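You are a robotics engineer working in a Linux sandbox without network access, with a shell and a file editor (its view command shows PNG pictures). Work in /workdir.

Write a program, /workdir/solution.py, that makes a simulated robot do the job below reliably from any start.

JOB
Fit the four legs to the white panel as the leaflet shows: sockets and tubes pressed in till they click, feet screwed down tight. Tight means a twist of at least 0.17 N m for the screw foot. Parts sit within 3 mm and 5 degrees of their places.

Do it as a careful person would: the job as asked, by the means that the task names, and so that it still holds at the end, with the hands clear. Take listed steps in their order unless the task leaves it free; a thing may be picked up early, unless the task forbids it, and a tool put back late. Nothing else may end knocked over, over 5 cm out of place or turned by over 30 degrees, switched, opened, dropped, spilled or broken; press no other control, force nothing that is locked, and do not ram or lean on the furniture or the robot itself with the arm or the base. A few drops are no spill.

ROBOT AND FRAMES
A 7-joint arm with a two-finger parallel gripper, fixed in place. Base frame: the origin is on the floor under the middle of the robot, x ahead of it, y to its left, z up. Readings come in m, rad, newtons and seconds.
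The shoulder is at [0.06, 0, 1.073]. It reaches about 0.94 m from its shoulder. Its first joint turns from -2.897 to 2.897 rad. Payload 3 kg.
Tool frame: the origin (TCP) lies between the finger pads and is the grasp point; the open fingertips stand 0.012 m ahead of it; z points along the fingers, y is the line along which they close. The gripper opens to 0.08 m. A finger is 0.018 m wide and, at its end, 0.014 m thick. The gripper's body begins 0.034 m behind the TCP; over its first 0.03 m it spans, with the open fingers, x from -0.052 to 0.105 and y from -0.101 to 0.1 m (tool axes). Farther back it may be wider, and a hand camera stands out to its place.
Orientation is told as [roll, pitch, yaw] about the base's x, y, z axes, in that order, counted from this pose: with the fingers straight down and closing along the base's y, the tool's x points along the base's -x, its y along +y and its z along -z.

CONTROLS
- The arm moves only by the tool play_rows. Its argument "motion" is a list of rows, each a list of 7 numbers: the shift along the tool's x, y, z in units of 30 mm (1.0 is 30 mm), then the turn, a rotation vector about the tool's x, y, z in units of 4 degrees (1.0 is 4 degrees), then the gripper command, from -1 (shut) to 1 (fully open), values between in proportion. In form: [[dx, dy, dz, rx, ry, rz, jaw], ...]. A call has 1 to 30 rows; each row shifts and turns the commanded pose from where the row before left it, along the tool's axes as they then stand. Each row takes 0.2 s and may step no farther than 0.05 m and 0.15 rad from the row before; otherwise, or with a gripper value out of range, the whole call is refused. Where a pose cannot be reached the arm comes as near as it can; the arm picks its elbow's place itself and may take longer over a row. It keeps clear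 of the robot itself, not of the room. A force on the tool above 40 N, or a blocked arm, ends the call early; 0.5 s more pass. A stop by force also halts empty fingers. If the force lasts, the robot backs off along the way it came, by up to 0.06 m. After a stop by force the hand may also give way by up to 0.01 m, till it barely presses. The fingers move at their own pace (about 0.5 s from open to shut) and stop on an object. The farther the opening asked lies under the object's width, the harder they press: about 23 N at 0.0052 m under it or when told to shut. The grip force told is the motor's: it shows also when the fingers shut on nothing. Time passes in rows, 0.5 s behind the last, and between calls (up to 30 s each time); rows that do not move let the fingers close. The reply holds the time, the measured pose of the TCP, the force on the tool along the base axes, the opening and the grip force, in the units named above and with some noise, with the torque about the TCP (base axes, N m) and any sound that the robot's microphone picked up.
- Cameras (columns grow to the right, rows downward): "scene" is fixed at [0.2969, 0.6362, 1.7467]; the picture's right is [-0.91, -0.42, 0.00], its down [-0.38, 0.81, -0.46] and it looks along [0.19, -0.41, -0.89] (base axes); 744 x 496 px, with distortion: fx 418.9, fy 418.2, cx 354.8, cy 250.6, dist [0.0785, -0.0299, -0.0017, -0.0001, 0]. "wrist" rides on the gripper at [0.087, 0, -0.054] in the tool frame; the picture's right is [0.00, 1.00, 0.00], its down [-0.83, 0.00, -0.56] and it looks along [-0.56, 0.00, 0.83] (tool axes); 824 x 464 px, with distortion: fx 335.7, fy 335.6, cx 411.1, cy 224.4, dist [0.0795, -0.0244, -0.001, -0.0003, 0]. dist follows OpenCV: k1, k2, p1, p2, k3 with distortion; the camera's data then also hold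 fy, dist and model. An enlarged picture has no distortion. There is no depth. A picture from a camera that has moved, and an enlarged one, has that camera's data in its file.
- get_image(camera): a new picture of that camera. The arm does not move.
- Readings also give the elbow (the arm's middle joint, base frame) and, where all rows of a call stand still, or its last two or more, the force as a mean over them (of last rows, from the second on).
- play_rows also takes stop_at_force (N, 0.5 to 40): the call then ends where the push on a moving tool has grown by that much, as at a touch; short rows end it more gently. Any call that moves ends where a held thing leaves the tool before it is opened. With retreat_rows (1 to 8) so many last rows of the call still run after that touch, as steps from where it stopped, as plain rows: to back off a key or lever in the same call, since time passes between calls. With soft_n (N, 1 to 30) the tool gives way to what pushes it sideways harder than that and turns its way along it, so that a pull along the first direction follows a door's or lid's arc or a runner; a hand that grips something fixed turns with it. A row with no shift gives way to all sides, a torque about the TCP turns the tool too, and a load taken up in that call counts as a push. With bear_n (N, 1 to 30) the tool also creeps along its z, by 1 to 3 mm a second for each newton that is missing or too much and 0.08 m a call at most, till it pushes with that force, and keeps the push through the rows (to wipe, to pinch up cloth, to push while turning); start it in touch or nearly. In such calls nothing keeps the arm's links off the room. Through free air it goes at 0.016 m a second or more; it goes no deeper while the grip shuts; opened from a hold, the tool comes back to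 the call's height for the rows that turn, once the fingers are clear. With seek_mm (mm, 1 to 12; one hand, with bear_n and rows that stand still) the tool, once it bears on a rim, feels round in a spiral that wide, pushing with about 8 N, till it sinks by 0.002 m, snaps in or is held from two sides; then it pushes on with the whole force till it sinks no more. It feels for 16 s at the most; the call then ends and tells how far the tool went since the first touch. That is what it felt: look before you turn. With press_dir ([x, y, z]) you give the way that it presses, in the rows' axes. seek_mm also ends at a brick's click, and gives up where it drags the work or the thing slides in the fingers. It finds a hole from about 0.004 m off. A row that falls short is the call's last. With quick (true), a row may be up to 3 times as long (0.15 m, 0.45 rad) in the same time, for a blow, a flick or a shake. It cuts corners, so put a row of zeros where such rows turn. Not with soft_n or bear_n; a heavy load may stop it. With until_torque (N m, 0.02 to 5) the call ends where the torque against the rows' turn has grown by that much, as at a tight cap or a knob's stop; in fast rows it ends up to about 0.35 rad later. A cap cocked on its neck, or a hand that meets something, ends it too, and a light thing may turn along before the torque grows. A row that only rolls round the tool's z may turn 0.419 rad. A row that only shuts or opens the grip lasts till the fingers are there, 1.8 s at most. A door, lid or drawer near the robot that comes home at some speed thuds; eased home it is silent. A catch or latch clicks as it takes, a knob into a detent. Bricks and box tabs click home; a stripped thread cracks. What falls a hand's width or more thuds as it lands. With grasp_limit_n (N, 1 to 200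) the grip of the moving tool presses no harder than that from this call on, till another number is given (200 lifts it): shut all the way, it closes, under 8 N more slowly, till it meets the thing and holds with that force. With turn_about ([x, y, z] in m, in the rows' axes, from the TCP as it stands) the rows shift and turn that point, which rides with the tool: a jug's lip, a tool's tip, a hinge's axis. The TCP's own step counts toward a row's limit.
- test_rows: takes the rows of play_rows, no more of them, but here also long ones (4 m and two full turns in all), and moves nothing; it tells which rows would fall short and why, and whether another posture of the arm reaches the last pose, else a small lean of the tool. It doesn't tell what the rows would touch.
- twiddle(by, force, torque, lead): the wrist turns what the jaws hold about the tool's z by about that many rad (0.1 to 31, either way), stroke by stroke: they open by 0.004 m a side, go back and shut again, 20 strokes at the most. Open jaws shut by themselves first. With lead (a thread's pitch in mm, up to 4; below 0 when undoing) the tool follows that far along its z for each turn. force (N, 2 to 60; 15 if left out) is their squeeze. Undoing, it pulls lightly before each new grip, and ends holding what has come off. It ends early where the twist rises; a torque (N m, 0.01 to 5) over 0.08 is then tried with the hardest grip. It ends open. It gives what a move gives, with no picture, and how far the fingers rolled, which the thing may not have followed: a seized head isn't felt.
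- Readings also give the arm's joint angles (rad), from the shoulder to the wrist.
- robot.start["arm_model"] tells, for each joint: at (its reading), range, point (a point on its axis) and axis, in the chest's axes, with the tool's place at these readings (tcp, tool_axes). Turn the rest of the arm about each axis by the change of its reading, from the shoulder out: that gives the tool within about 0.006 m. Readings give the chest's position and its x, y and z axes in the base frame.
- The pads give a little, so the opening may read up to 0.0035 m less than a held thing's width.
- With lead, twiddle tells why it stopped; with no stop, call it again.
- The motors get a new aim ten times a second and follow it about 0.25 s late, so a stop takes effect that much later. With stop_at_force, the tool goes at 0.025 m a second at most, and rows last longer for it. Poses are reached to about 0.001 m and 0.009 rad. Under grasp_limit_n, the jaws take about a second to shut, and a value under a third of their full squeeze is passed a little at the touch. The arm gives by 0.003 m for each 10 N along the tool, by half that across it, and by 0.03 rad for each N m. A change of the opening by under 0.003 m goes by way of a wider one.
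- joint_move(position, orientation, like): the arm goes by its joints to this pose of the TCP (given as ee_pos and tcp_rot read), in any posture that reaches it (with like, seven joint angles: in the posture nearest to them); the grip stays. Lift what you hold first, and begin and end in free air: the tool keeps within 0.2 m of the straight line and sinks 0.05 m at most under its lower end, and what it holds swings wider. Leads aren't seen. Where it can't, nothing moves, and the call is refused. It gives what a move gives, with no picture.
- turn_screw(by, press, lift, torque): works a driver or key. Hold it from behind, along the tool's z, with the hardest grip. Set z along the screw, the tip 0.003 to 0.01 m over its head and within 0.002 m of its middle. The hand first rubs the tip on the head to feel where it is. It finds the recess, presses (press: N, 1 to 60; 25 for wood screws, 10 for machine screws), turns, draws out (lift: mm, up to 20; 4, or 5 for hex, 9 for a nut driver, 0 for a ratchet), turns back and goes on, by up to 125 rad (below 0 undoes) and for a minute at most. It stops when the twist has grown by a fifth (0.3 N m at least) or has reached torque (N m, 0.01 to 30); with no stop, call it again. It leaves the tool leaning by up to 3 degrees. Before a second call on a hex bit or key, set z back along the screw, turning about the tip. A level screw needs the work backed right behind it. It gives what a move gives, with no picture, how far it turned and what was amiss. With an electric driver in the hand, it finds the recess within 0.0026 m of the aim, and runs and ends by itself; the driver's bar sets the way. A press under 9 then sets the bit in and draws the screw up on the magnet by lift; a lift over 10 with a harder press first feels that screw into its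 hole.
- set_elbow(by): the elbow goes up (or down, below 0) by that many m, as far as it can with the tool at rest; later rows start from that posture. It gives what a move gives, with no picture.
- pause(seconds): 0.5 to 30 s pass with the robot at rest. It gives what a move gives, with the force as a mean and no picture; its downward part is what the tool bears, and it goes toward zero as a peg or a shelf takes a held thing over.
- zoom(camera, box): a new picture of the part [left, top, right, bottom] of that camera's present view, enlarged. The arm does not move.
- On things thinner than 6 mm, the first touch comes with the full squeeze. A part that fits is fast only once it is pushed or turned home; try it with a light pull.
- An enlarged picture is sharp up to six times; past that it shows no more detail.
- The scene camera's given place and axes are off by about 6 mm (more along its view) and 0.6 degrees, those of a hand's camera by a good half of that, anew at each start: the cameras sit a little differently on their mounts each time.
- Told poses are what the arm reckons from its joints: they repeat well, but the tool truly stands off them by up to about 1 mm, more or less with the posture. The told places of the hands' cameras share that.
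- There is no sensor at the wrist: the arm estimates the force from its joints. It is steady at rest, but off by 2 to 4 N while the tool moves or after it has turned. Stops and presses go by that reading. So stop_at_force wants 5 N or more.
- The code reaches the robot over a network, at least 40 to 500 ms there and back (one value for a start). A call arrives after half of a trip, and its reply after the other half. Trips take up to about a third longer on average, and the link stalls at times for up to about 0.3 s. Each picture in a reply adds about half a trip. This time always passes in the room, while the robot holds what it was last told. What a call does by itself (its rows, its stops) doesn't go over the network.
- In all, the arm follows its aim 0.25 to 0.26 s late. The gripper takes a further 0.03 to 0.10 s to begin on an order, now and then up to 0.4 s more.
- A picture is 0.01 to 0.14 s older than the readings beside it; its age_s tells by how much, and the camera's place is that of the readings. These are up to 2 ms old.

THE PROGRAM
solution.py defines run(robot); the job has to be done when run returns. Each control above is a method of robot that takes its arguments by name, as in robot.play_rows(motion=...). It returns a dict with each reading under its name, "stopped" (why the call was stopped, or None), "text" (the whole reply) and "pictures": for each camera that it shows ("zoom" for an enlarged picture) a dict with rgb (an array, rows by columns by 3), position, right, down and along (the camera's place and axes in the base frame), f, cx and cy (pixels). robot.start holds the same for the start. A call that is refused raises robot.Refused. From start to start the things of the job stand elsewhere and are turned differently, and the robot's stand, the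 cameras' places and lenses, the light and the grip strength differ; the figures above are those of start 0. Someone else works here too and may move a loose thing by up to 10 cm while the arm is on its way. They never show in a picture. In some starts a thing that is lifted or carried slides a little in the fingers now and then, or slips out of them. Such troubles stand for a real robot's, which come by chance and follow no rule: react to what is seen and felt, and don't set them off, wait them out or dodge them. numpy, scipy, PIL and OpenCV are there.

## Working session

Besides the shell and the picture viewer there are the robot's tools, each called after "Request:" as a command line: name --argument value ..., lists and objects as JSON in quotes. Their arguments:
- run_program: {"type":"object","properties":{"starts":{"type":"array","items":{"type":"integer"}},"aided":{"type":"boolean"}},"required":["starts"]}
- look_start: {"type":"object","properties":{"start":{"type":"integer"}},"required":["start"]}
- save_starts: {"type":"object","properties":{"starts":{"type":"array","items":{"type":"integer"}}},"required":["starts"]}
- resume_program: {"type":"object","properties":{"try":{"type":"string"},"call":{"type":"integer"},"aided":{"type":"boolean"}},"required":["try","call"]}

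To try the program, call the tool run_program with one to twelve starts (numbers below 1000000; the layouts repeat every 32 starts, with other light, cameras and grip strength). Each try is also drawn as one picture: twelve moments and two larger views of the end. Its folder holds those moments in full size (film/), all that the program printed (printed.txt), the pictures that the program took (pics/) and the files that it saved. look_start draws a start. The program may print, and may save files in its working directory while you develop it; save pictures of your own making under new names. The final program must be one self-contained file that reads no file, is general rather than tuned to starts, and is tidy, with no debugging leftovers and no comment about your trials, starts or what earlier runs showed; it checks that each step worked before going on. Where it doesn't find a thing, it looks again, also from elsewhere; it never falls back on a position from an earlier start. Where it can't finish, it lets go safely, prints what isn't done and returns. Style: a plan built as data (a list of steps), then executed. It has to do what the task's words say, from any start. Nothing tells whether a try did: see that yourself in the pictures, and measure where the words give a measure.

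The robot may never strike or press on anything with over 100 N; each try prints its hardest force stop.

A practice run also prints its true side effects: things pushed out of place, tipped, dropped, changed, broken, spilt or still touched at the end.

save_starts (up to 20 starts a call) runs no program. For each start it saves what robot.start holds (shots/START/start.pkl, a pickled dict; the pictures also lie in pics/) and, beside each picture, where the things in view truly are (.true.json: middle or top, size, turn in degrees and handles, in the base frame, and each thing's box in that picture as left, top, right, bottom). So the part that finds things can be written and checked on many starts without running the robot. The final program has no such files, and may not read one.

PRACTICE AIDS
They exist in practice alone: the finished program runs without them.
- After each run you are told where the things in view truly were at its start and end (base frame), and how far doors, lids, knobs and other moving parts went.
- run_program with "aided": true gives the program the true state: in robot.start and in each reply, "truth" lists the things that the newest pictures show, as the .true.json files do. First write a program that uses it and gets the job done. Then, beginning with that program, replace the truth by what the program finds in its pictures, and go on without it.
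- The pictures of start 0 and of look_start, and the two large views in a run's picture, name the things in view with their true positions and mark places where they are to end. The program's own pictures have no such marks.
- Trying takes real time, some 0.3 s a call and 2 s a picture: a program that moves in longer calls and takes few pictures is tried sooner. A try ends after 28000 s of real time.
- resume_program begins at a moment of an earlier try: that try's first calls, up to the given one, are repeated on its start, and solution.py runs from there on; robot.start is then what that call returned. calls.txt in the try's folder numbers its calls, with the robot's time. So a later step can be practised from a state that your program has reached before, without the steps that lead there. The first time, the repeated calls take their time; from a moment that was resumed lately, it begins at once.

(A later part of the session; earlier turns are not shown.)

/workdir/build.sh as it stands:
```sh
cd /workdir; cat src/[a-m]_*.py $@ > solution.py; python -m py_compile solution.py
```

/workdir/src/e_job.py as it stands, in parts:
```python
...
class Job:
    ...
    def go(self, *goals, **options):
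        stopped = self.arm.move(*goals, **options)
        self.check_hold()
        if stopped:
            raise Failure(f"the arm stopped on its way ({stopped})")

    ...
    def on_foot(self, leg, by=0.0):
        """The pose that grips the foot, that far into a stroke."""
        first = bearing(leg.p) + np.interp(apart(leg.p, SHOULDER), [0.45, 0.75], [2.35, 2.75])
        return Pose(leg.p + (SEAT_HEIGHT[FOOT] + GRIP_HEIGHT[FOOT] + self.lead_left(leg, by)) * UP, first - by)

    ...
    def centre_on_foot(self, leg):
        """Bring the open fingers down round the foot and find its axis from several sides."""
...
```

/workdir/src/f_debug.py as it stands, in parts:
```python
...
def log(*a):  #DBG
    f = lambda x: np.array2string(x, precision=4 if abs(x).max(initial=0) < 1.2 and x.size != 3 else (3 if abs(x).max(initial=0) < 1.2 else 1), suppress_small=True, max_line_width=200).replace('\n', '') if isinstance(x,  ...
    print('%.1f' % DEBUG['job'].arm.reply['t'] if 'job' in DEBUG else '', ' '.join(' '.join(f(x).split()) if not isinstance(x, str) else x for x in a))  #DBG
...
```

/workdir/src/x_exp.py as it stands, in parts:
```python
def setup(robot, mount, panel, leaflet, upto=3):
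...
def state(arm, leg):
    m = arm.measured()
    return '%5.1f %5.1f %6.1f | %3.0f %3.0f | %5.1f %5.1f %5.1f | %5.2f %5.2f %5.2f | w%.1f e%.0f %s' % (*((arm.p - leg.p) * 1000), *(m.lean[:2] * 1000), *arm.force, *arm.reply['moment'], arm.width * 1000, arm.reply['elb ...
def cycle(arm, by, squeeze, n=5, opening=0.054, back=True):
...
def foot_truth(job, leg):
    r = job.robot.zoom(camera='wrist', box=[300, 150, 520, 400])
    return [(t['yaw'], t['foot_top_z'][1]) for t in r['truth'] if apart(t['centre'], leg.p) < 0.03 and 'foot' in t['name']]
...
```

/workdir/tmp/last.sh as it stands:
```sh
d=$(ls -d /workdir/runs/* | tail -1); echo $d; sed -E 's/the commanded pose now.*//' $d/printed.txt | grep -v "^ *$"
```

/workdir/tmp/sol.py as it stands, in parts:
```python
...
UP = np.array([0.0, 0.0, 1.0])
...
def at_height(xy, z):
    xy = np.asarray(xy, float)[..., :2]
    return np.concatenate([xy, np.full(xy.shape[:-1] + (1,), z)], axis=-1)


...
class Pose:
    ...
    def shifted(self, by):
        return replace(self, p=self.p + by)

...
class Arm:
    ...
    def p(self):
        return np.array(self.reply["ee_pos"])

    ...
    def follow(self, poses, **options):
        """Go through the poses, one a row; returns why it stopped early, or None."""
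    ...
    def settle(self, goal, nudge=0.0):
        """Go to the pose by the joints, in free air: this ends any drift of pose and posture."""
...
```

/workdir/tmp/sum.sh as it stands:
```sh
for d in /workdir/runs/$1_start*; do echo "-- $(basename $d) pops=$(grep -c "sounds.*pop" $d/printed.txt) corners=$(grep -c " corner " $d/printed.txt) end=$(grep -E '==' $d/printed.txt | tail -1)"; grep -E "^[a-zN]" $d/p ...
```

```bash
cd /workdir; bash tmp/last.sh | grep -v -E " rim |lined up" | sed 's/np.float64//g; s/  */ /g'
```

```text
/workdir/runs/073_start35
467.7 centre [0.041 0.127 0.129]
467.7 [0.56534, -0.12737, 0.758] [] [(-133.0, 0.876)]
482.9 [(48.1, 0.7), (48.2, 0.8), (48.7, 4.8), (48.2, 0.0)] -0.3 -0.0 113.1 | -2 -0 | 0.0 0.2 -0.1 | -0.02 0.00 0.00 | w48.2 e1155 
487.8 252 0.4 0.2 113.3 | -2 -3 | 4.7 1.9 5.5 | -0.34 0.81 0.21 | w48.6 e1153 ['pop'] 2 [(-11.0, 0.876)]
509.2 centre [-0.073 0.053 0.191]
509.2 [0.72523, -0.12745, 0.758] [] [(164.0, 0.876)]
522.6 [(48.8, 0.3), (55.4, 0.1), (47.8, 0.2)] -0.2 0.0 113.3 | 3 -1 | -0.3 -0.3 -0.0 | 0.04 0.01 -0.04 | w47.8 e1140 
527.5 261 -0.5 -0.6 111.2 | 0 3 | 1.5 2.3 6.0 | -0.41 0.56 0.34 | w47.9 e1138 2.1 [(-92.0, 0.874)]
563.9 [(56.4, 0.0), (47.8, 1.1), (56.9, 0.0), (48.4, 5.4), (47.6, 0.7), (58.9, 0.0), (49.3, 0.0), (47.5, 0.2)] -0.2 -0.3 111.6 | 5 -4 | -0.1 0.1 0.1 | 0.02 -0.01 0.01 | w47.5 e1141 
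568.2 212 -0.3 -0.6 110.3 | -0 -3 | 3.7 0.4 4.2 | -0.28 0.54 0.23 | w47.8 e1138 1.5 [(57.0, 0.872)]
589.1 [(48.8, 0.3), (47.9, 0.1)] -0.1 -0.5 109.4 | 1 -2 | -0.2 -0.1 -0.1 | -0.03 0.01 0.03 | w47.9 e1140 
594.1 271 -0.1 -0.1 107.1 | 1 -2 | 2.2 1.7 6.1 | -0.07 0.40 0.30 | w48.5 e1138 2.4 [(153.0, 0.87)]
626.8 [(48.5, 0.0), (48.4, 2.4), (48.7, 4.4), (47.9, 2.2), (48.2, 4.2), (48.7, 5.2), (48.1, 0.2)] -0.1 -0.2 107.1 | 2 -0 | 0.1 0.1 -0.0 | -0.02 -0.02 -0.06 | w48.1 e1141 
631.1 222 0.3 -0.2 105.3 | -2 -4 | 3.0 0.9 5.0 | -0.11 0.48 0.09 | w48.2 e1137 ['pop'] 1 [(-58.0, 0.869)]
652.5 centre [ 0.026 -0.05 0.197]
652.5 [0.72533, 0.12845, 0.758] [] [(136.0, 0.876)]
671.2 [(59.0, 0.0), (47.8, 0.4)] -0.2 -0.0 113.4 | 1 3 | -0.5 -0.6 0.0 | -0.01 -0.01 -0.02 | w47.8 e1141 
676.2 271 -0.4 -0.0 113.0 | -6 -3 | 2.7 0.1 6.1 | -0.13 0.38 0.33 | w48.2 e1139 2.2 [(-128.0, 0.874)]
720.7 [(48.4, 1.0), (47.9, 1.8), (51.7, 0.4), (48.2, 4.2), (47.8, 2.3), (58.9, 0.0), (48.4, 3.3), (47.8, 1.1)] -0.5 -0.0 111.1 | -0 -4 | -0.7 0.0 1.3 | -0.13 0.02 -0.08 | w53.8 e1142 
724.8 203 -0.5 -0.0 111.3 | 2 -1 | 4.0 0.6 7.1 | 0.03 0.55 0.34 | w53.8 e1140 0.1 [(-128.0, 0.874)]
766.6 [(48.7, 0.0), (47.9, 4.1), (48.8, 3.6), (48.4, 6.0), (47.8, 1.9), (48.8, 3.9), (48.4, 6.1), (47.8, 0.9)] -0.2 -0.4 109.2 | 4 -0 | -0.1 -0.4 0.5 | 0.13 0.05 0.07 | w53.8 e1141 
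770.6 203 0.1 0.2 109.0 | -4 2 | 2.9 2.5 3.7 | -0.46 0.42 0.07 | w53.8 e1139 0.2 [(-128.0, 0.874)]
812.9 [(48.2, 3.4), (47.9, 2.1), (48.8, 3.6), (48.2, 5.7), (47.8, 1.7), (48.8, 4.3), (48.5, 1.7), (47.8, 0.4)] -0.0 -0.5 107.6 | -2 -2 | -0.2 0.1 -0.2 | 0.02 -0.01 0.04 | w47.8 e1141 ['pop']
817.1 213 -0.2 -0.3 107.0 | 4 1 | 2.5 0.8 3.7 | -0.21 0.36 0.13 | w48.1 e1139 ['pop'] 1.7 [(22.0, 0.874)]
837.9 centre [0.219 0.191 0.078]
837.9 [0.56552, 0.12869, 0.758] [] [(-97.0, 0.876)]
867.9 [(48.5, 0.1), (48.7, 3.9), (48.2, 2.6), (47.8, 2.0), (48.6, 4.0), (48.2, 3.1), (47.8, 1.9), (48.7, 3.4)] -0.3 0.0 112.8 | -2 3 | 0.8 -0.2 0.0 | 0.07 0.18 -0.01 | w53.8 e1154 
871.9 203 -0.4 0.2 111.8 | 0 0 | 2.5 0.2 3.9 | -0.32 0.65 0.34 | w53.8 e1153 0.1 [(-97.0, 0.876)]
911.9 [(48.7, 0.2), (49.0, 3.7), (48.4, 1.9), (47.9, 2.0), (48.8, 3.9), (56.5, 0.0), (48.2, 0.0)] -0.4 -0.1 111.3 | 0 0 | -0.0 -0.1 0.1 | 0.00 -0.02 -0.03 | w48.2 e1155 
916.2 222 -0.1 -0.3 109.5 | 2 -1 | 2.4 0.9 5.3 | -0.24 0.48 0.17 | w48.5 e1153 3.5 [(137.0, 0.875)]
936.3 [(48.2, 0.3)] -0.2 0.2 109.6 | 0 -2 | -0.2 -0.5 0.1 | -0.07 -0.01 0.00 | w48.2 e1150 
942.1 281 -0.2 -0.2 107.3 | 0 -3 | 2.0 1.6 6.0 | -0.26 0.33 0.26 | w55.8 e1153 0 [(-134.0, 0.873)]
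982.8 [(47.9, 0.6), (48.2, 4.7), (48.8, 5.5), (48.0, 0.9), (48.2, 4.6), (48.8, 5.7), (48.2, 0.7), (48.2, 3.2)] 0.3 0.1 107.0 | 3 -1 | -0.3 0.8 0.0 | -0.24 0.09 0.07 | w54.2 e1153 ['pop']
986.9 203 0.1 0.4 105.9 | 1 -2 | 2.1 0.5 5.4 | -0.09 0.23 0.15 | w54.2 e1154 ['pop'] 0 [(-134.0, 0.873)]
```

```bash
cd /workdir; ls runs/040_start1; for r in 030 031 033 034 035 036 037 038 039 040 041 042; do echo == $r; sed -E 's/the commanded pose now.*//' runs/${r}_start1/printed.txt | grep -v -E "^ *$|land|centre" | cut -c1-130 | grep -B3 -m1 pop; done
```

```text
calls.txt
film
film.png
pics
printed.txt
solution.py
== 030
421.3 stroke 0.8744 [ -0.1 -0.1 130.6] tip 0.8756 [-0.4 -0.3 5.3] [] [('tube', -34.0, 0.851), ('cket', -90.0, 0.784), ('foot', -15
441.3 stroke 0.8728 [ 0.2 -0.5 128.8] tip 0.8738 [-2. -1.1 7.8] ['pop'] [('tube', -34.0, 0.851), ('cket', -91.0, 0.784), ('foot', 
== 031
420.5 stroke 9.1 [-0.09 -0.26 0.6 ] 0.8744 [ -0.1 0.3 130.8] tip 0.8758 [-0.7 -0.4 4.2] [] [('tube', -34.0, 0.851), ('cket', -90.0
439.7 stroke 9.1 [ 0.11 -0.86 0. ] 0.8728 [ 0.1 -0.6 129.4] tip 0.8744 [-0.9 0.1 6. ] ['pop'] [('tube', -35.0, 0.851), ('cket', -9
== 033
416.3 down 3 [0.2 0.8 0. ] [-1.6 0.3 6.8] 0.0484 []
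417.8 down 4 [0.3 0.9 0. ] [-2. 0. 8.6] 0.0484 []
419.4 down 5 [0.3 0.7 0. ] [-1.7 1.4 10.2] 0.0484 []
420.9 down 6 [0.7 1. 0. ] [-3.4 0.4 12.3] 0.0484 ['pop']
== 034
436.4 side 1 [0.3 0.4 0.2] [ 0.99 -0.22 0.95] [0.12, -0.4, 0.05] [-0.001, 0.0, -0.002] 0.0484 []
438.0 side 2 [0.3 0.4 0.2] [ 0.94 -0.06 0.82] [0.11, -0.36, 0.06] [-0.001, 0.0, -0.002] 0.0484 []
439.5 side 3 [0.3 0.4 0.2] [ 0.9 -0.1 0.76] [0.12, -0.42, 0.07] [-0.001, 0.0, -0.002] 0.0484 []
441.0 side 4 [1. 0.5 0.2] [-0.49 -0.29 0.93] [0.05, -0.37, 0.04] [-0.003, 0.002, -0.004] 0.0484 ['pop']
== 035
405.8 [ -2.1 -0.6 -11.1] [-0.007 -0.002 0. ]
407.6 down [0.2 0.1 1.1] [-1.3 0.8 20.3] [0.19, -0.27, 0.04] [0.0, -0.002, 0.0] 0.0216 []
409.1 down [0.3 0.1 1.1] [-1.1 0.8 20.3] [0.17, -0.28, 0.05] [0.0, -0.002, 0.0] 0.0216 []
410.8 side 1 [0.4 0.3 1.1] [-3.2 -0.6 20.6] [0.11, -0.37, 0.05] [-0.002, 0.0, 0.0] 0.0216 ['pop']
== 036
== 037
== 038
425.4 g [ 0.1 -0.3 -0.2] [ 0.01 -0.2 -0.03] [0.42, -0.7, 0.07] [0.0, -0.002, -2.897] 0.0477 []
432.5 [ 3. -5.] None [ 0. 0.1 -0.104] [ 1.1 4.3 -4.2] [0.09, -0.06, -0.02] [-0.002, 0.0, -1.215] 0.0475 ['pop']
== 039
534.8 [ 33. -36.] None [ 0. -0.2 -0.027] [-0.2 -0.4 1.5] [0.002, -0.002, 0.581] 0.048 []
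537.9 [ 17. -21.] None [ 0.1 -0.3 0.016] [ 0.61 -1.1 0.69] [0.003, -0.002, 0.284] 0.048 []
540.9 [ 14. -16.] None [ 0.1 -0.2 0.059] [-0.37 -1.12 0.44] [0.003, 0.0, -0.019] 0.048 []
543.9 [ 23. -25.] None [0.2 0. 0.003] [-0.98 0.16 0.02] [0.0, 0.002, -0.318] 0.0477 ['pop']
== 040
415.8 g [-0.1 0. 0.3] [0. 0.07 0.07] [0.31, -0.81, 0.08] [0.001, 0.0, -2.901] 0.0477 []
417.1 G [-0.1 -0.1 0.3] [0.03 0.13 0.07] [0.26, -0.77, 0.08] [0.001, 0.0, -2.901] 0.0473 []
418.8 down [ 0.1 -0.1 0.2] [-0.3 -0.4 12.9] [0.12, -0.82, 0.05] [0.0, 0.002, -2.901] 0.0473 []
425.9 [ 21. -23.] None [-0.1 0.1 -2.4] [-0.3 3.9 10.1] [-0.07, 0.0, -0.02] [0.0, -0.002, -1.213] 0.0473 ['pop']
== 041
419.0 G [ 0.4 -0.1 0. ] [0.1 0.31 0.26] [0.3, -0.71, 0.16] [0.002, -0.004, -2.902] 0.0473 []
420.8 down [ 0.3 0. -0.1] [-0.4 -0.3 13. ] [0.18, -0.68, 0.21] [0.003, 0.003, -2.903] 0.0473 []
431.5 wait [ 0.4 0.1 -0.1] [-0.2 -0.4 12.8] [0.24, -0.78, 0.21] [0.003, 0.005, -2.901] 0.0473 []
432.7 1 [ 7. -7.] [ 0.5 0. -0.3] [-0.7 -1.1 12. ] [0.36, -0.93, 0.1] [0.002, 0.002, -3.103] 0.0473 ['pop']
== 042
417.7 g [ 0.1 -0.1 0.5] [0.06 0.11 0. ] [0.28, -0.69, 0.16] [0.002, 0.0, -2.902] 0.0477 []
419.0 G [ 0.1 -0.1 0.5] [0.02 0.46 0.18] [0.29, -0.75, 0.15] [0.002, 0.0, -2.902] 0.0473 []
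420.8 down [ 0. -0.3 0.4] [-0.2 -0.2 18. ] [0.13, -0.7, 0.16] [0.0, 0.004, -2.902] 0.0471 []
423.1 1 [ 0.1 -0.3 0. ] [-1.1 -1.4 16.9] [0.32, -0.59, 0.0] [0.0, 0.0, 2.386] 0.0471 ['pop']
```

```bash
cd /workdir; cat >> src/x_exp.py <<'E'
def line_up(job, pose, tol=0.0002):
    arm = job.arm; arm.opening = 0.07; arm.follow([arm.aim] * 2, soft_n=30); bias = np.zeros(3); errs = []
    for attempt in range(30):
        arm.settle(pose.shifted(bias), 0.004 * (attempt % 6) - 0.012)
        e = at_height(arm.p - pose.p, 0); errs.append(e - bias)
        if np.linalg.norm(e) < tol: break
        bias = -np.mean(errs, axis=0) * len(errs) / (len(errs) + 1)
    return attempt
E
cat > tmp/e.py <<'E'
def run(robot):
    job, arm = setup(robot, [0.0001, 0.0034, -0.0091, 0.0055, -0.0042, 0.0038], [0.6453, 0.0005, 0], [0.971, 0.107])
    arm.elbow_out = True; arm.opening = 0.07
    for n in (2, 1, 0, 3):
        leg = job.legs[n]; arm.sounds = []
        job.go(arm.aim.shifted(0.04 * UP))
        job.centre_on_foot(leg); log(leg.p.round(5).tolist(), arm.sounds, foot_truth(job, leg))
        for k in range(4):
            log('up%2d' % line_up(job, job.on_foot(leg)), state(arm, leg))
            for j in range(6):
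                cycle(arm, 0.76, 2, n=3, back=False); leg.turned += 0.76
                log('    ', state(arm, leg))
                if arm.sounds: break
            if arm.sounds: break
        log(leg.turned, foot_truth(job, leg))
        arm.opening = 0.07; arm.follow([arm.aim] * 2, soft_n=30)
    print(' ' * 3000)
E
bash build.sh src/x_exp.py tmp/e.py
```

```text
(no output)
```

Request:
resume_program --try "068_start35" --call 279 --aided true

```text
start 35: the program ran to its end; ended at 835 s after 263 calls; force stops 0; side effects: none; picture: runs/074_start35/film.png
truly, at the start (base frame, m): leg socket middle [0.504, 0.302, 0.758], turned -93.0 degrees; leg tube middle [0.856, -0.165, 0.784], turned 177.0 degrees; screw foot middle [0.513, -0.318, 0.756], turned 22.0 degrees; leg socket middle [0.533, 0.472, 0.758], turned -53.0 degrees; leg tube middle [0.825, -0.255, 0.784], turned 158.0 degrees; screw foot middle [0.647, -0.391, 0.756], turned -82.0 degrees; leg socket middle [0.76, 0.264, 0.758], turned 152.0 degrees; leg tube middle [0.561, -0.401, 0.784], turned -92.0 degrees; screw foot middle [0.609, -0.28, 0.756], turned -163.0 degrees; leg socket middle [0.653, 0.312, 0.758], turned -146.0 degrees; leg tube middle [0.569, -0.489, 0.784], turned 25.0 degrees; screw foot middle [0.76, -0.367, 0.756], turned -163.0 degrees
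truly, at the end (base frame, m): leg socket middle [0.725, 0.128, 0.766], turned 179.0 degrees; leg tube middle [0.725, -0.128, 0.808], turned -146.0 degrees; screw foot middle [0.725, -0.128, 0.861], turned 121.0 degrees; leg socket middle [0.565, -0.128, 0.766], turned -91.0 degrees; leg tube middle [0.565, -0.128, 0.807], turned 173.0 degrees; screw foot middle [0.565, 0.128, 0.852], turned 25.0 degrees; leg socket middle [0.565, 0.128, 0.766], turned 89.0 degrees; leg tube middle [0.565, 0.128, 0.807], turned -93.0 degrees; screw foot middle [0.725, 0.128, 0.857], turned 148.0 degrees; leg socket middle [0.725, -0.128, 0.767], turned -91.0 degrees; leg tube middle [0.725, 0.128, 0.807], turned -20.0 degrees; screw foot middle [0.565, -0.128, 0.858], turned 15.0 degrees; bottom panel middle [0.645, 0.0, 0.749], turned -90.0 degrees; leaflet middle [0.967, 0.107, 0.873], turned -91.0 degrees
```

```bash
cd /workdir; bash tmp/last.sh | grep -v -E " rim |lined up" | sed 's/np.float64//g; s/  */ /g' | awk -F'|' '{print $1"|"$2"|"$5}'
```

```text
/workdir/runs/074_start35||
467.7 centre [0.041 0.106 0.103]||
467.7 [0.56534, -0.12739, 0.758] [] [(-133.0, 0.876)]||
470.1 up 0 0.1 0.1 113.0 | 0 0 | w70.0 e1151 
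474.9 -0.4 -0.3 112.5 | -2 0 | w53.5 e1153 
478.4 0.1 -0.2 113.1 | 0 0 | w53.5 e1154 
481.8 0.1 -0.4 112.7 | -0 -2 | w53.8 e1154 
485.1 -0.0 -0.6 113.4 | -1 -1 | w53.8 e1154 
488.9 0.3 -0.1 113.1 | -2 -2 | w52.6 e1154 ['pop']
488.9 3.8 [(15.0, 0.874)]||
509.0 centre [ 0.082 -0.107 0.29 ]||
509.0 [0.72538, -0.12761, 0.758] [] [(164.0, 0.876)]||
536.4 up29 0.6 0.0 112.5 | 2 -1 | w69.5 e1140 
541.2 0.3 -0.5 113.0 | -2 -2 | w53.6 e1141 ['pop']
541.2 0.76 [(121.0, 0.877)]||
564.4 centre [ 0.022 -0.135 0.254]||
564.4 [0.72532, 0.12836, 0.758] [] [(136.0, 0.876)]||
583.1 up19 0.1 0.1 112.9 | 4 -1 | w69.6 e1141 
587.5 -0.2 -0.4 112.8 | 3 -2 | w53.8 e1142 
591.0 -0.3 -0.4 113.4 | 1 -4 | w53.8 e1143 
595.1 -0.3 -0.3 113.1 | -2 -4 | w54.2 e1142 
598.8 -0.4 -0.1 112.7 | 0 0 | w54.6 e1142 
602.6 -0.5 0.0 113.4 | 0 0 | w53.8 e1142 
606.1 -0.4 0.2 113.1 | -0 -2 | w53.8 e1141 
639.3 up29 -0.5 -0.1 110.8 | 2 1 | w69.7 e1140 
643.9 0.4 -0.5 110.8 | 1 -2 | w53.9 e1141 
647.2 0.5 -0.1 110.8 | -2 -4 | w53.9 e1141 ['pop']
647.2 6.08 [(148.0, 0.873)]||
670.0 centre [-0.196 -0.049 0.113]||
670.0 [0.5651, 0.12845, 0.758] [] [(-97.0, 0.876)]||
675.0 up 3 -0.1 -0.1 113.1 | 0 0 | w70.0 e1152 
679.5 -0.2 -0.2 112.7 | 2 1 | w54.0 e1154 
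683.3 -0.3 -0.4 113.2 | 0 0 | w54.0 e1155 
686.8 -0.4 -0.4 112.8 | 2 1 | w53.9 e1155 
690.0 -0.7 -0.4 112.6 | 1 -3 | w53.9 e1155 
693.5 -0.3 -0.3 113.2 | -1 -2 | w53.9 e1154 
697.3 -0.3 -0.2 112.8 | 0 0 | w53.9 e1154 
730.8 up29 -0.5 -0.4 111.2 | -1 -2 | w70.0 e1150 
735.4 -0.1 -0.1 110.8 | 0 0 | w53.2 e1152 
739.3 -0.2 -0.5 111.0 | 0 0 | w53.2 e1154 
743.1 -0.2 -0.6 110.7 | 0 0 | w53.8 e1155 
746.5 -0.2 -0.6 111.0 | 0 0 | w53.8 e1155 
750.0 -0.3 -0.5 110.6 | -1 -3 | w53.8 e1154 
753.3 -0.2 -0.4 111.0 | -3 -2 | w55.0 e1154 
761.5 up 0 0.1 0.0 108.5 | 2 -1 | w70.0 e1151 
766.0 -0.0 -0.3 108.2 | 1 -4 | w53.6 e1153 
769.2 -0.2 -0.3 109.0 | -2 -4 | w53.6 e1155 
772.6 -0.3 -0.3 108.6 | -4 -2 | w53.5 e1155 
776.3 -0.3 -0.3 108.3 | -2 3 | w53.6 e1156 
779.8 -0.2 -0.2 109.0 | 1 3 | w53.6 e1156 
784.0 -0.1 -0.3 108.7 | 2 -1 | w54.1 e1155 
817.2 up29 -0.1 0.2 106.9 | 1 2 | w70.1 e1152 
821.8 0.2 -0.9 106.7 | 3 -1 | w52.3 e1154 
825.7 -0.3 -1.1 106.4 | 2 -3 | w54.2 e1155 
829.4 -0.3 -0.7 107.0 | -1 -4 | w54.8 e1156 
833.0 0.1 -1.1 106.7 | 4 1 | w54.2 e1156 ['pop']
833.0 16.72 [(25.0, 0.868)]||
```

```bash
cd /workdir; grep -h tighten runs/068_start*/printed.txt | cut -d' ' -f5- | tr -d ',' ; grep -h -A2 " corner " runs/068_start*/printed.txt | grep -E "corner|press" | cut -d' ' -f2- | paste - - | sed 's/  */ /g'
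```

```text
19.28 [0.25 -0.07 0.2 0.23 0.16 0.09 0.18 0.26 0.35 0.28 0.46] -0.05 ['pop']
19.04 [0.13 0.11 0.2 0.2 0.24 0.23 0.3 0.47] -0.01 ['pop']
19.2 [0.01 0.25 0.21 0.09 0.22 0.28 -0.01 0.38 0.3 0.65] -0.14 ['pop']
19.12 [0.05 0.13 0.16 0.14 0.23 0.24 0.37 0.05 0.73] 0.05 ['pop']
18.96 [0.13 0.03 0.15 0.19 0.24 0.3 0.53] -0.03 ['pop']
19.28 [0.03 0.1 0.18 0.14 0.3 0.35 0.41 0.37 0.29 0.22 0.56] -0.03 ['pop']
18.96 [0.08 0.15 0.19 0.25 0.23 0.28 0.48] 0 ['pop']
19.36 [0.11 0.15 0.1 0.25 0.27 0.39 0.41 0.28 0.38 0.25 0.24 0.5] -0.03 ['pop']
19.12 [0.05 0.0 0.14 0.18 0.33 0.33 0.17 0.3 0.64] 0.05 ['pop']
18.96 [0.21 0.06 0.27 0.01 0.21 0.33 0.49] -0.04 ['pop']
19.2 [0.03 0.01 0.15 0.21 0.32 0.2 0.28 0.36 0.21 0.55] -0.08 ['pop']
18.8 [0.11 -0.05 0.19 0.11 0.45] 0 ['pop']
19.28 [0.14 0.11 -0.02 0.35 0.27 0.26 0.3 0.27 -0.1 0.4 0.65] 0.03 []
19.36 [0.13 0.0 0.24 0.19 0.28 0.38 0.3 0.31 0.16 0.2 0.42 0.5] 0.01 ['pop']
19.04 [0.14 0.08 0.1 0.12 0.16 0.17 0.28 0.46] 0.04 ['pop']
19.12 [0.08 0.03 0.08 0.06 0.39 0.31 0.24 0.29 0.47] -0.02 ['pop']
19.2 [0.0 0.26 -0.1 0.06 0.15 0.41 0.31 0.03 0.23 0.67] 0.08 ['pop']
18.88 [0.01 0.06 0.23 0.16 0.25 0.43] -0.06 ['pop']
18.64 [0.23 -0.2 0.58] -0.11 ['pop']
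19.12 [-0.15 0.1 0.04 0.19 0.39 0.07 0.34 0.39 0.44] 0.11 []
18.96 [0.16 0.13 0.16 0.25 0.16 0.22 0.59] -0.01 ['pop']
corner 3 0.004573	 press 1 [0.192 0.136 0.025] [-0.16 0.57 -0.01] ['snap']
corner 3 0.004599	 press 2 [ 0.422 0.053 -0.475] [ 1. -0.1 2.2] ['snap']
corner 3 0.004306	 press 1 [ 0.19 -0.061 -0.075] [-0.6 -0.45 0.98] ['snap']
corner 3 0.004796	 press 1 [-0.662 -0.086 -0.075] [-2.6 -0.7 1. ] ['snap']
corner 3 0.004681	 press 1 [-0.128 0.408 0.025] [-0.74 -0.73 -0.4 ] ['snap']
corner 3 0.004676	 press 2 [ 0.115 0.493 -0.375] [-1.6 -1.3 1.2] ['snap']
corner 3 0.0044	 press 2 [ 0.585 0.294 -0.375] [-0.6 -0.2 2.2] ['snap']
corner 4 0.004501	 press 1 [-0.117 -0.568 -0.175] [ 0.6 -1.3 -0. ] ['snap']
corner 3 0.004609	 press 1 [ 0.115 0.183 -0.075] [0.3 1.3 0.6] ['snap']
corner 3 0.004425	 press 1 [0.17 0.082 0.125] [ 0.3 -0. 2.2] ['snap']
corner 3 0.004427	 press 3 [ 0.058 0.545 -0.375] [-2.4 0.8 4.3] ['snap']
corner 3 0.004722	 press 1 [-0.099 0.113 0.125] [-1.18 0.52 0.8 ] ['snap']
corner 3 0.004605	 press 2 [ 0.27 -0.038 -0.875] [-0.78 -1.13 0.48] ['snap']
corner 3 0.003965	 press 3 [ 0.079 -0.072 -0.775] [-0.9 -3.4 2.5] ['snap']
corner 3 0.004787	 press 1 [-0.059 -0.076 -0.375] [-1.2 -0.7 0.6] ['snap']
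corner 3 0.004646	 press 2 [ 0.351 0.321 -0.275] [1.1 1.1 2.9] ['snap']
corner 3 0.004602	 press 1 [-1.194 -0.009 -0.475] [0.2 0.6 1.4] ['snap']
corner 3 0.00431	 press 3 [-0.699 0.077 -0.575] [-1.4 1.4 4.2] ['snap']
corner 3 0.004599	 press 2 [ 0.305 -0.088 -0.375] [-2.9 0.3 3.7] ['snap']
```

```bash
cd /workdir && cat build.sh && wc -l src/*.py && cat src/a_base.py
```

```text
cd /workdir; cat src/[a-m]_*.py $@ > solution.py; python -m py_compile solution.py
  203 src/a_base.py
  253 src/b_see.py
  120 src/c_arm.py
   83 src/d_room.py
  496 src/e_job.py
    7 src/f_debug.py
   40 src/x_collect.py
   42 src/x_exp.py
   92 src/x_screw.py
 1336 total
"""Fit four legs (socket, tube, screw foot) to the cabinet's bottom panel."""
import itertools
from dataclasses import dataclass, field, replace

import cv2
import numpy as np
from scipy.ndimage import map_coordinates
from scipy.optimize import least_squares
from scipy.spatial.transform import Rotation

# ------------------------------------------------------------------ geometry

UP = np.array([0.0, 0.0, 1.0])
FINGERS_DOWN = np.diag([-1.0, 1.0, -1.0])
SHOULDER = np.array([0.06, 0.0, 1.073])
TABLE_Z = 0.74
PANEL_Z = TABLE_Z + 0.018
PANEL_HALF = np.array([0.13, 0.18])
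SQUARE = np.array([[1, 1], [1, -1], [-1, -1], [-1, 1]])
LEG_PLACES = SQUARE * [0.080, 0.128]
PEGS = SQUARE * 0.016


class Failure(Exception):
    """A step did not work."""


def turn(rotvec):
    return Rotation.from_rotvec(rotvec).as_matrix()


def heading(angle):
    return np.array([np.cos(angle), np.sin(angle), 0.0])


def wrap(angle, period=2 * np.pi):
    return (angle + period / 2) % period - period / 2


def at_height(xy, z):
    xy = np.asarray(xy, float)[..., :2]
    return np.concatenate([xy, np.full(xy.shape[:-1] + (1,), z)], axis=-1)


def apart(a, b):
    """Level distance."""
    return np.linalg.norm(np.asarray(a)[..., :2] - np.asarray(b)[..., :2], axis=-1)


def bearing(p):
    return np.arctan2(p[1] - SHOULDER[1], p[0] - SHOULDER[0])


@dataclass
class Pose:
    """A tool pose: the yaw is not wrapped, the lean is a level vector (rad) the fingers point toward."""
    p: np.ndarray
    yaw: float
    lean: np.ndarray = field(default_factory=lambda: np.zeros(3))

    @property
    def axes(self):
        return turn(np.cross(self.lean, UP)) @ turn(self.yaw * UP) @ FINGERS_DOWN

    def shifted(self, by):
        return replace(self, p=self.p + by)

    def at(self, z):
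        return replace(self, p=at_height(self.p, z))

    def toward(self, other, share):
        return Pose(self.p + share * (other.p - self.p), self.yaw + share * (other.yaw - self.yaw),
                    self.lean + share * (other.lean - self.lean))


def pose_from(p, axes, yaw_near):
    level = at_height(axes[:, 2], 0)
    lean = level / max(np.linalg.norm(level), 1e-9) * np.arctan2(np.linalg.norm(level), -axes[2, 2])
    spin = turn(np.cross(lean, UP)).T @ axes @ FINGERS_DOWN
    return Pose(np.array(p, float), yaw_near + wrap(np.arctan2(spin[1, 0], spin[0, 0]) - yaw_near), lean)


def stretch(pose):
    """How far the wrist must be from the shoulder; the straight arm gives 0.719 m."""
    along = pose.axes[:, 2]
    d = pose.p - 0.207 * along - SHOULDER
    return np.hypot(np.linalg.norm(np.cross(d, along)) - 0.088, d @ along)


# ------------------------------------------------------------------ pictures

class View:
    """A picture with its camera; mount corrects the told place and axes (shift, rotation vector)."""

    def __init__(self, picture, mount=np.zeros(6)):
        self.picture = picture
        self.rgb = np.asarray(picture["rgb"], np.float32)
        self.size = np.array(self.rgb.shape[1::-1])
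        self.focal = np.array([picture["f"], picture.get("fy") or picture["f"]])
        self.centre = np.array([picture["cx"], picture["cy"]])
        self.dist = np.zeros(5) if picture.get("dist") is None else np.array(picture["dist"], float)
        self.set_mount(mount)

    def set_mount(self, mount):
        told = np.stack([self.picture[k] for k in ("right", "down", "along")], axis=1)
        self.eye = self.picture["position"] + told @ mount[:3]
        self.axes = told @ turn(mount[3:])

    def depth(self, points):
        return (points - self.eye) @ self.axes[:, 2]

    def project(self, points):
        local = (points - self.eye) @ self.axes
        z = np.maximum(local[..., 2], 1e-3)
        x, y = local[..., 0] / z, local[..., 1] / z
        k1, k2, p1, p2, k3 = self.dist
        r2 = np.minimum(x * x + y * y, 2.5)
        gain = 1 + r2 * (k1 + r2 * (k2 + r2 * k3))
        return self.centre + self.focal * np.stack([x * gain + 2 * p1 * x * y + p2 * (r2 + 2 * x * x),
                                                    y * gain + p1 * (r2 + 2 * y * y) + 2 * p2 * x * y], axis=-1)

    def on_plane(self, pixels, z):
        flat = (np.asarray(pixels, float).reshape(-1, 1, 2) - self.centre) / self.focal
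        flat = cv2.undistortPointsIter(flat, np.eye(3), self.dist, None, None, (3, 30, 1e-9))
        rays = at_height(flat[:, 0], 1) @ self.axes.T
        return self.eye + rays * ((z - self.eye[2]) / np.minimum(rays[:, 2], -1e-3))[:, None]

    def shows(self, pixels, margin=0):
        return np.all((pixels >= margin) & (pixels <= self.size - 1 - margin), axis=-1)


def dark_spots(view):
    """Pixel centres of the dark round spots on a bright ground that are as large as a peg hole."""
    grey = view.rgb.mean(axis=2)
    span = int(0.018 * view.focal[0] / (view.eye[2] - PANEL_Z)) | 1
    ground = cv2.morphologyEx(cv2.GaussianBlur(grey, (0, 0), 1), cv2.MORPH_CLOSE, np.ones((span, span), np.uint8))
    dark = 1 - grey / np.maximum(ground, 1)
    _, _, stats, middles = cv2.connectedComponentsWithStats(((dark > 0.42) & (ground > 45)).astype(np.uint8))
    spots = []
    for (x, y, w, h, area), middle in zip(stats[1:], middles[1:]):
        if area < 5 or not view.shows(np.array([[x, y], [x + w, y + h]]), 3).all():
            continue
        a, b, c = view.on_plane(middle + np.array([[0, 0], [1, 0], [0, 1]]), PANEL_Z)
        if 0.4 < area * abs(np.cross(b - a, c - a)[2]) / (np.pi * 0.004 ** 2) < 1.8 and area > 0.45 * w * h:
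            weight = np.clip(dark[y - 2:y + h + 2, x - 2:x + w + 2] - 0.15, 0, 0.45)
            rows, columns = np.mgrid[y - 2:y + h + 2, x - 2:x + w + 2]
            spots.append(np.array([(weight * columns).sum(), (weight * rows).sum()]) / weight.sum())
    return np.array(spots).reshape(-1, 2)


def panel_points(panel, local):
    """Points given in the plane of the panel (x, y, yaw), in the base frame."""
    return at_height(local, 0) @ turn(panel[2] * UP).T + at_height(panel, PANEL_Z)


ALL_HOLES = (LEG_PLACES[:, None] + PEGS).reshape(-1, 2)


def find_panel(views):
    """The panel (x, y, yaw) from the pattern of its holes, or None."""
    model = ALL_HOLES @ [1, 1j]
    pairs = np.array([(a, b) for a, b in itertools.permutations(model, 2) if abs(a - b) > 0.28 and a.imag > 0])
    best, most = None, 9
    for view in views:
        spots = dark_spots(view)
        if len(spots) <= most:
            continue
        seen = view.on_plane(spots, PANEL_Z)[:, :2] @ [1, 1j]
        for a, b in itertools.permutations(seen, 2):
            factors = (b - a) / (pairs[:, 1] - pairs[:, 0])
            for k in np.flatnonzero(abs(abs(factors) - 1) < 0.04):
                middle = a - factors[k] * pairs[k, 0]
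                hits = (abs((middle + factors[k] * model)[:, None] - seen).min(axis=1) < 0.004).sum()
                if hits > most:
                    best, most = np.array([middle.real, middle.imag, np.angle(factors[k])]), hits
    if best is not None:
        best[2] = bearing(best) + wrap(best[2] - bearing(best), np.pi)
    return best


def calibrate(views, panel):
    """Fit the hand camera's mount and the panel's pose to the holes in several views."""
    spots = [dark_spots(view) for view in views]
    x = np.r_[np.zeros(6), panel]

    def misses(x, matches):
        holes = panel_points(x[6:], ALL_HOLES)
        for view in views:
            view.set_mount(x[:6])
        return np.concatenate([(view.project(holes[k]) - pixels).ravel() for view, k, pixels in matches])

    for reach in (0.013, 0.003):
        matches = []
        for view, pixels in zip(views, spots):
            if len(pixels):
                view.set_mount(x[:6])
                gaps = apart(panel_points(x[6:], ALL_HOLES)[:, None], view.on_plane(pixels, PANEL_Z))
                k = np.flatnonzero(gaps.min(axis=1) < reach)
                matches.append((view, k, pixels[gaps.argmin(axis=1)[k]]))
        if sum(len(k) >= 4 for _, k, _ in matches) < 4:
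            raise Failure("too few of the panel's holes were seen")
        x = least_squares(misses, x, args=(matches,), loss="soft_l1", f_scale=0.3, x_scale=0.001).x
    return x[:6], x[6:], np.median(abs(misses(x, matches)))
```

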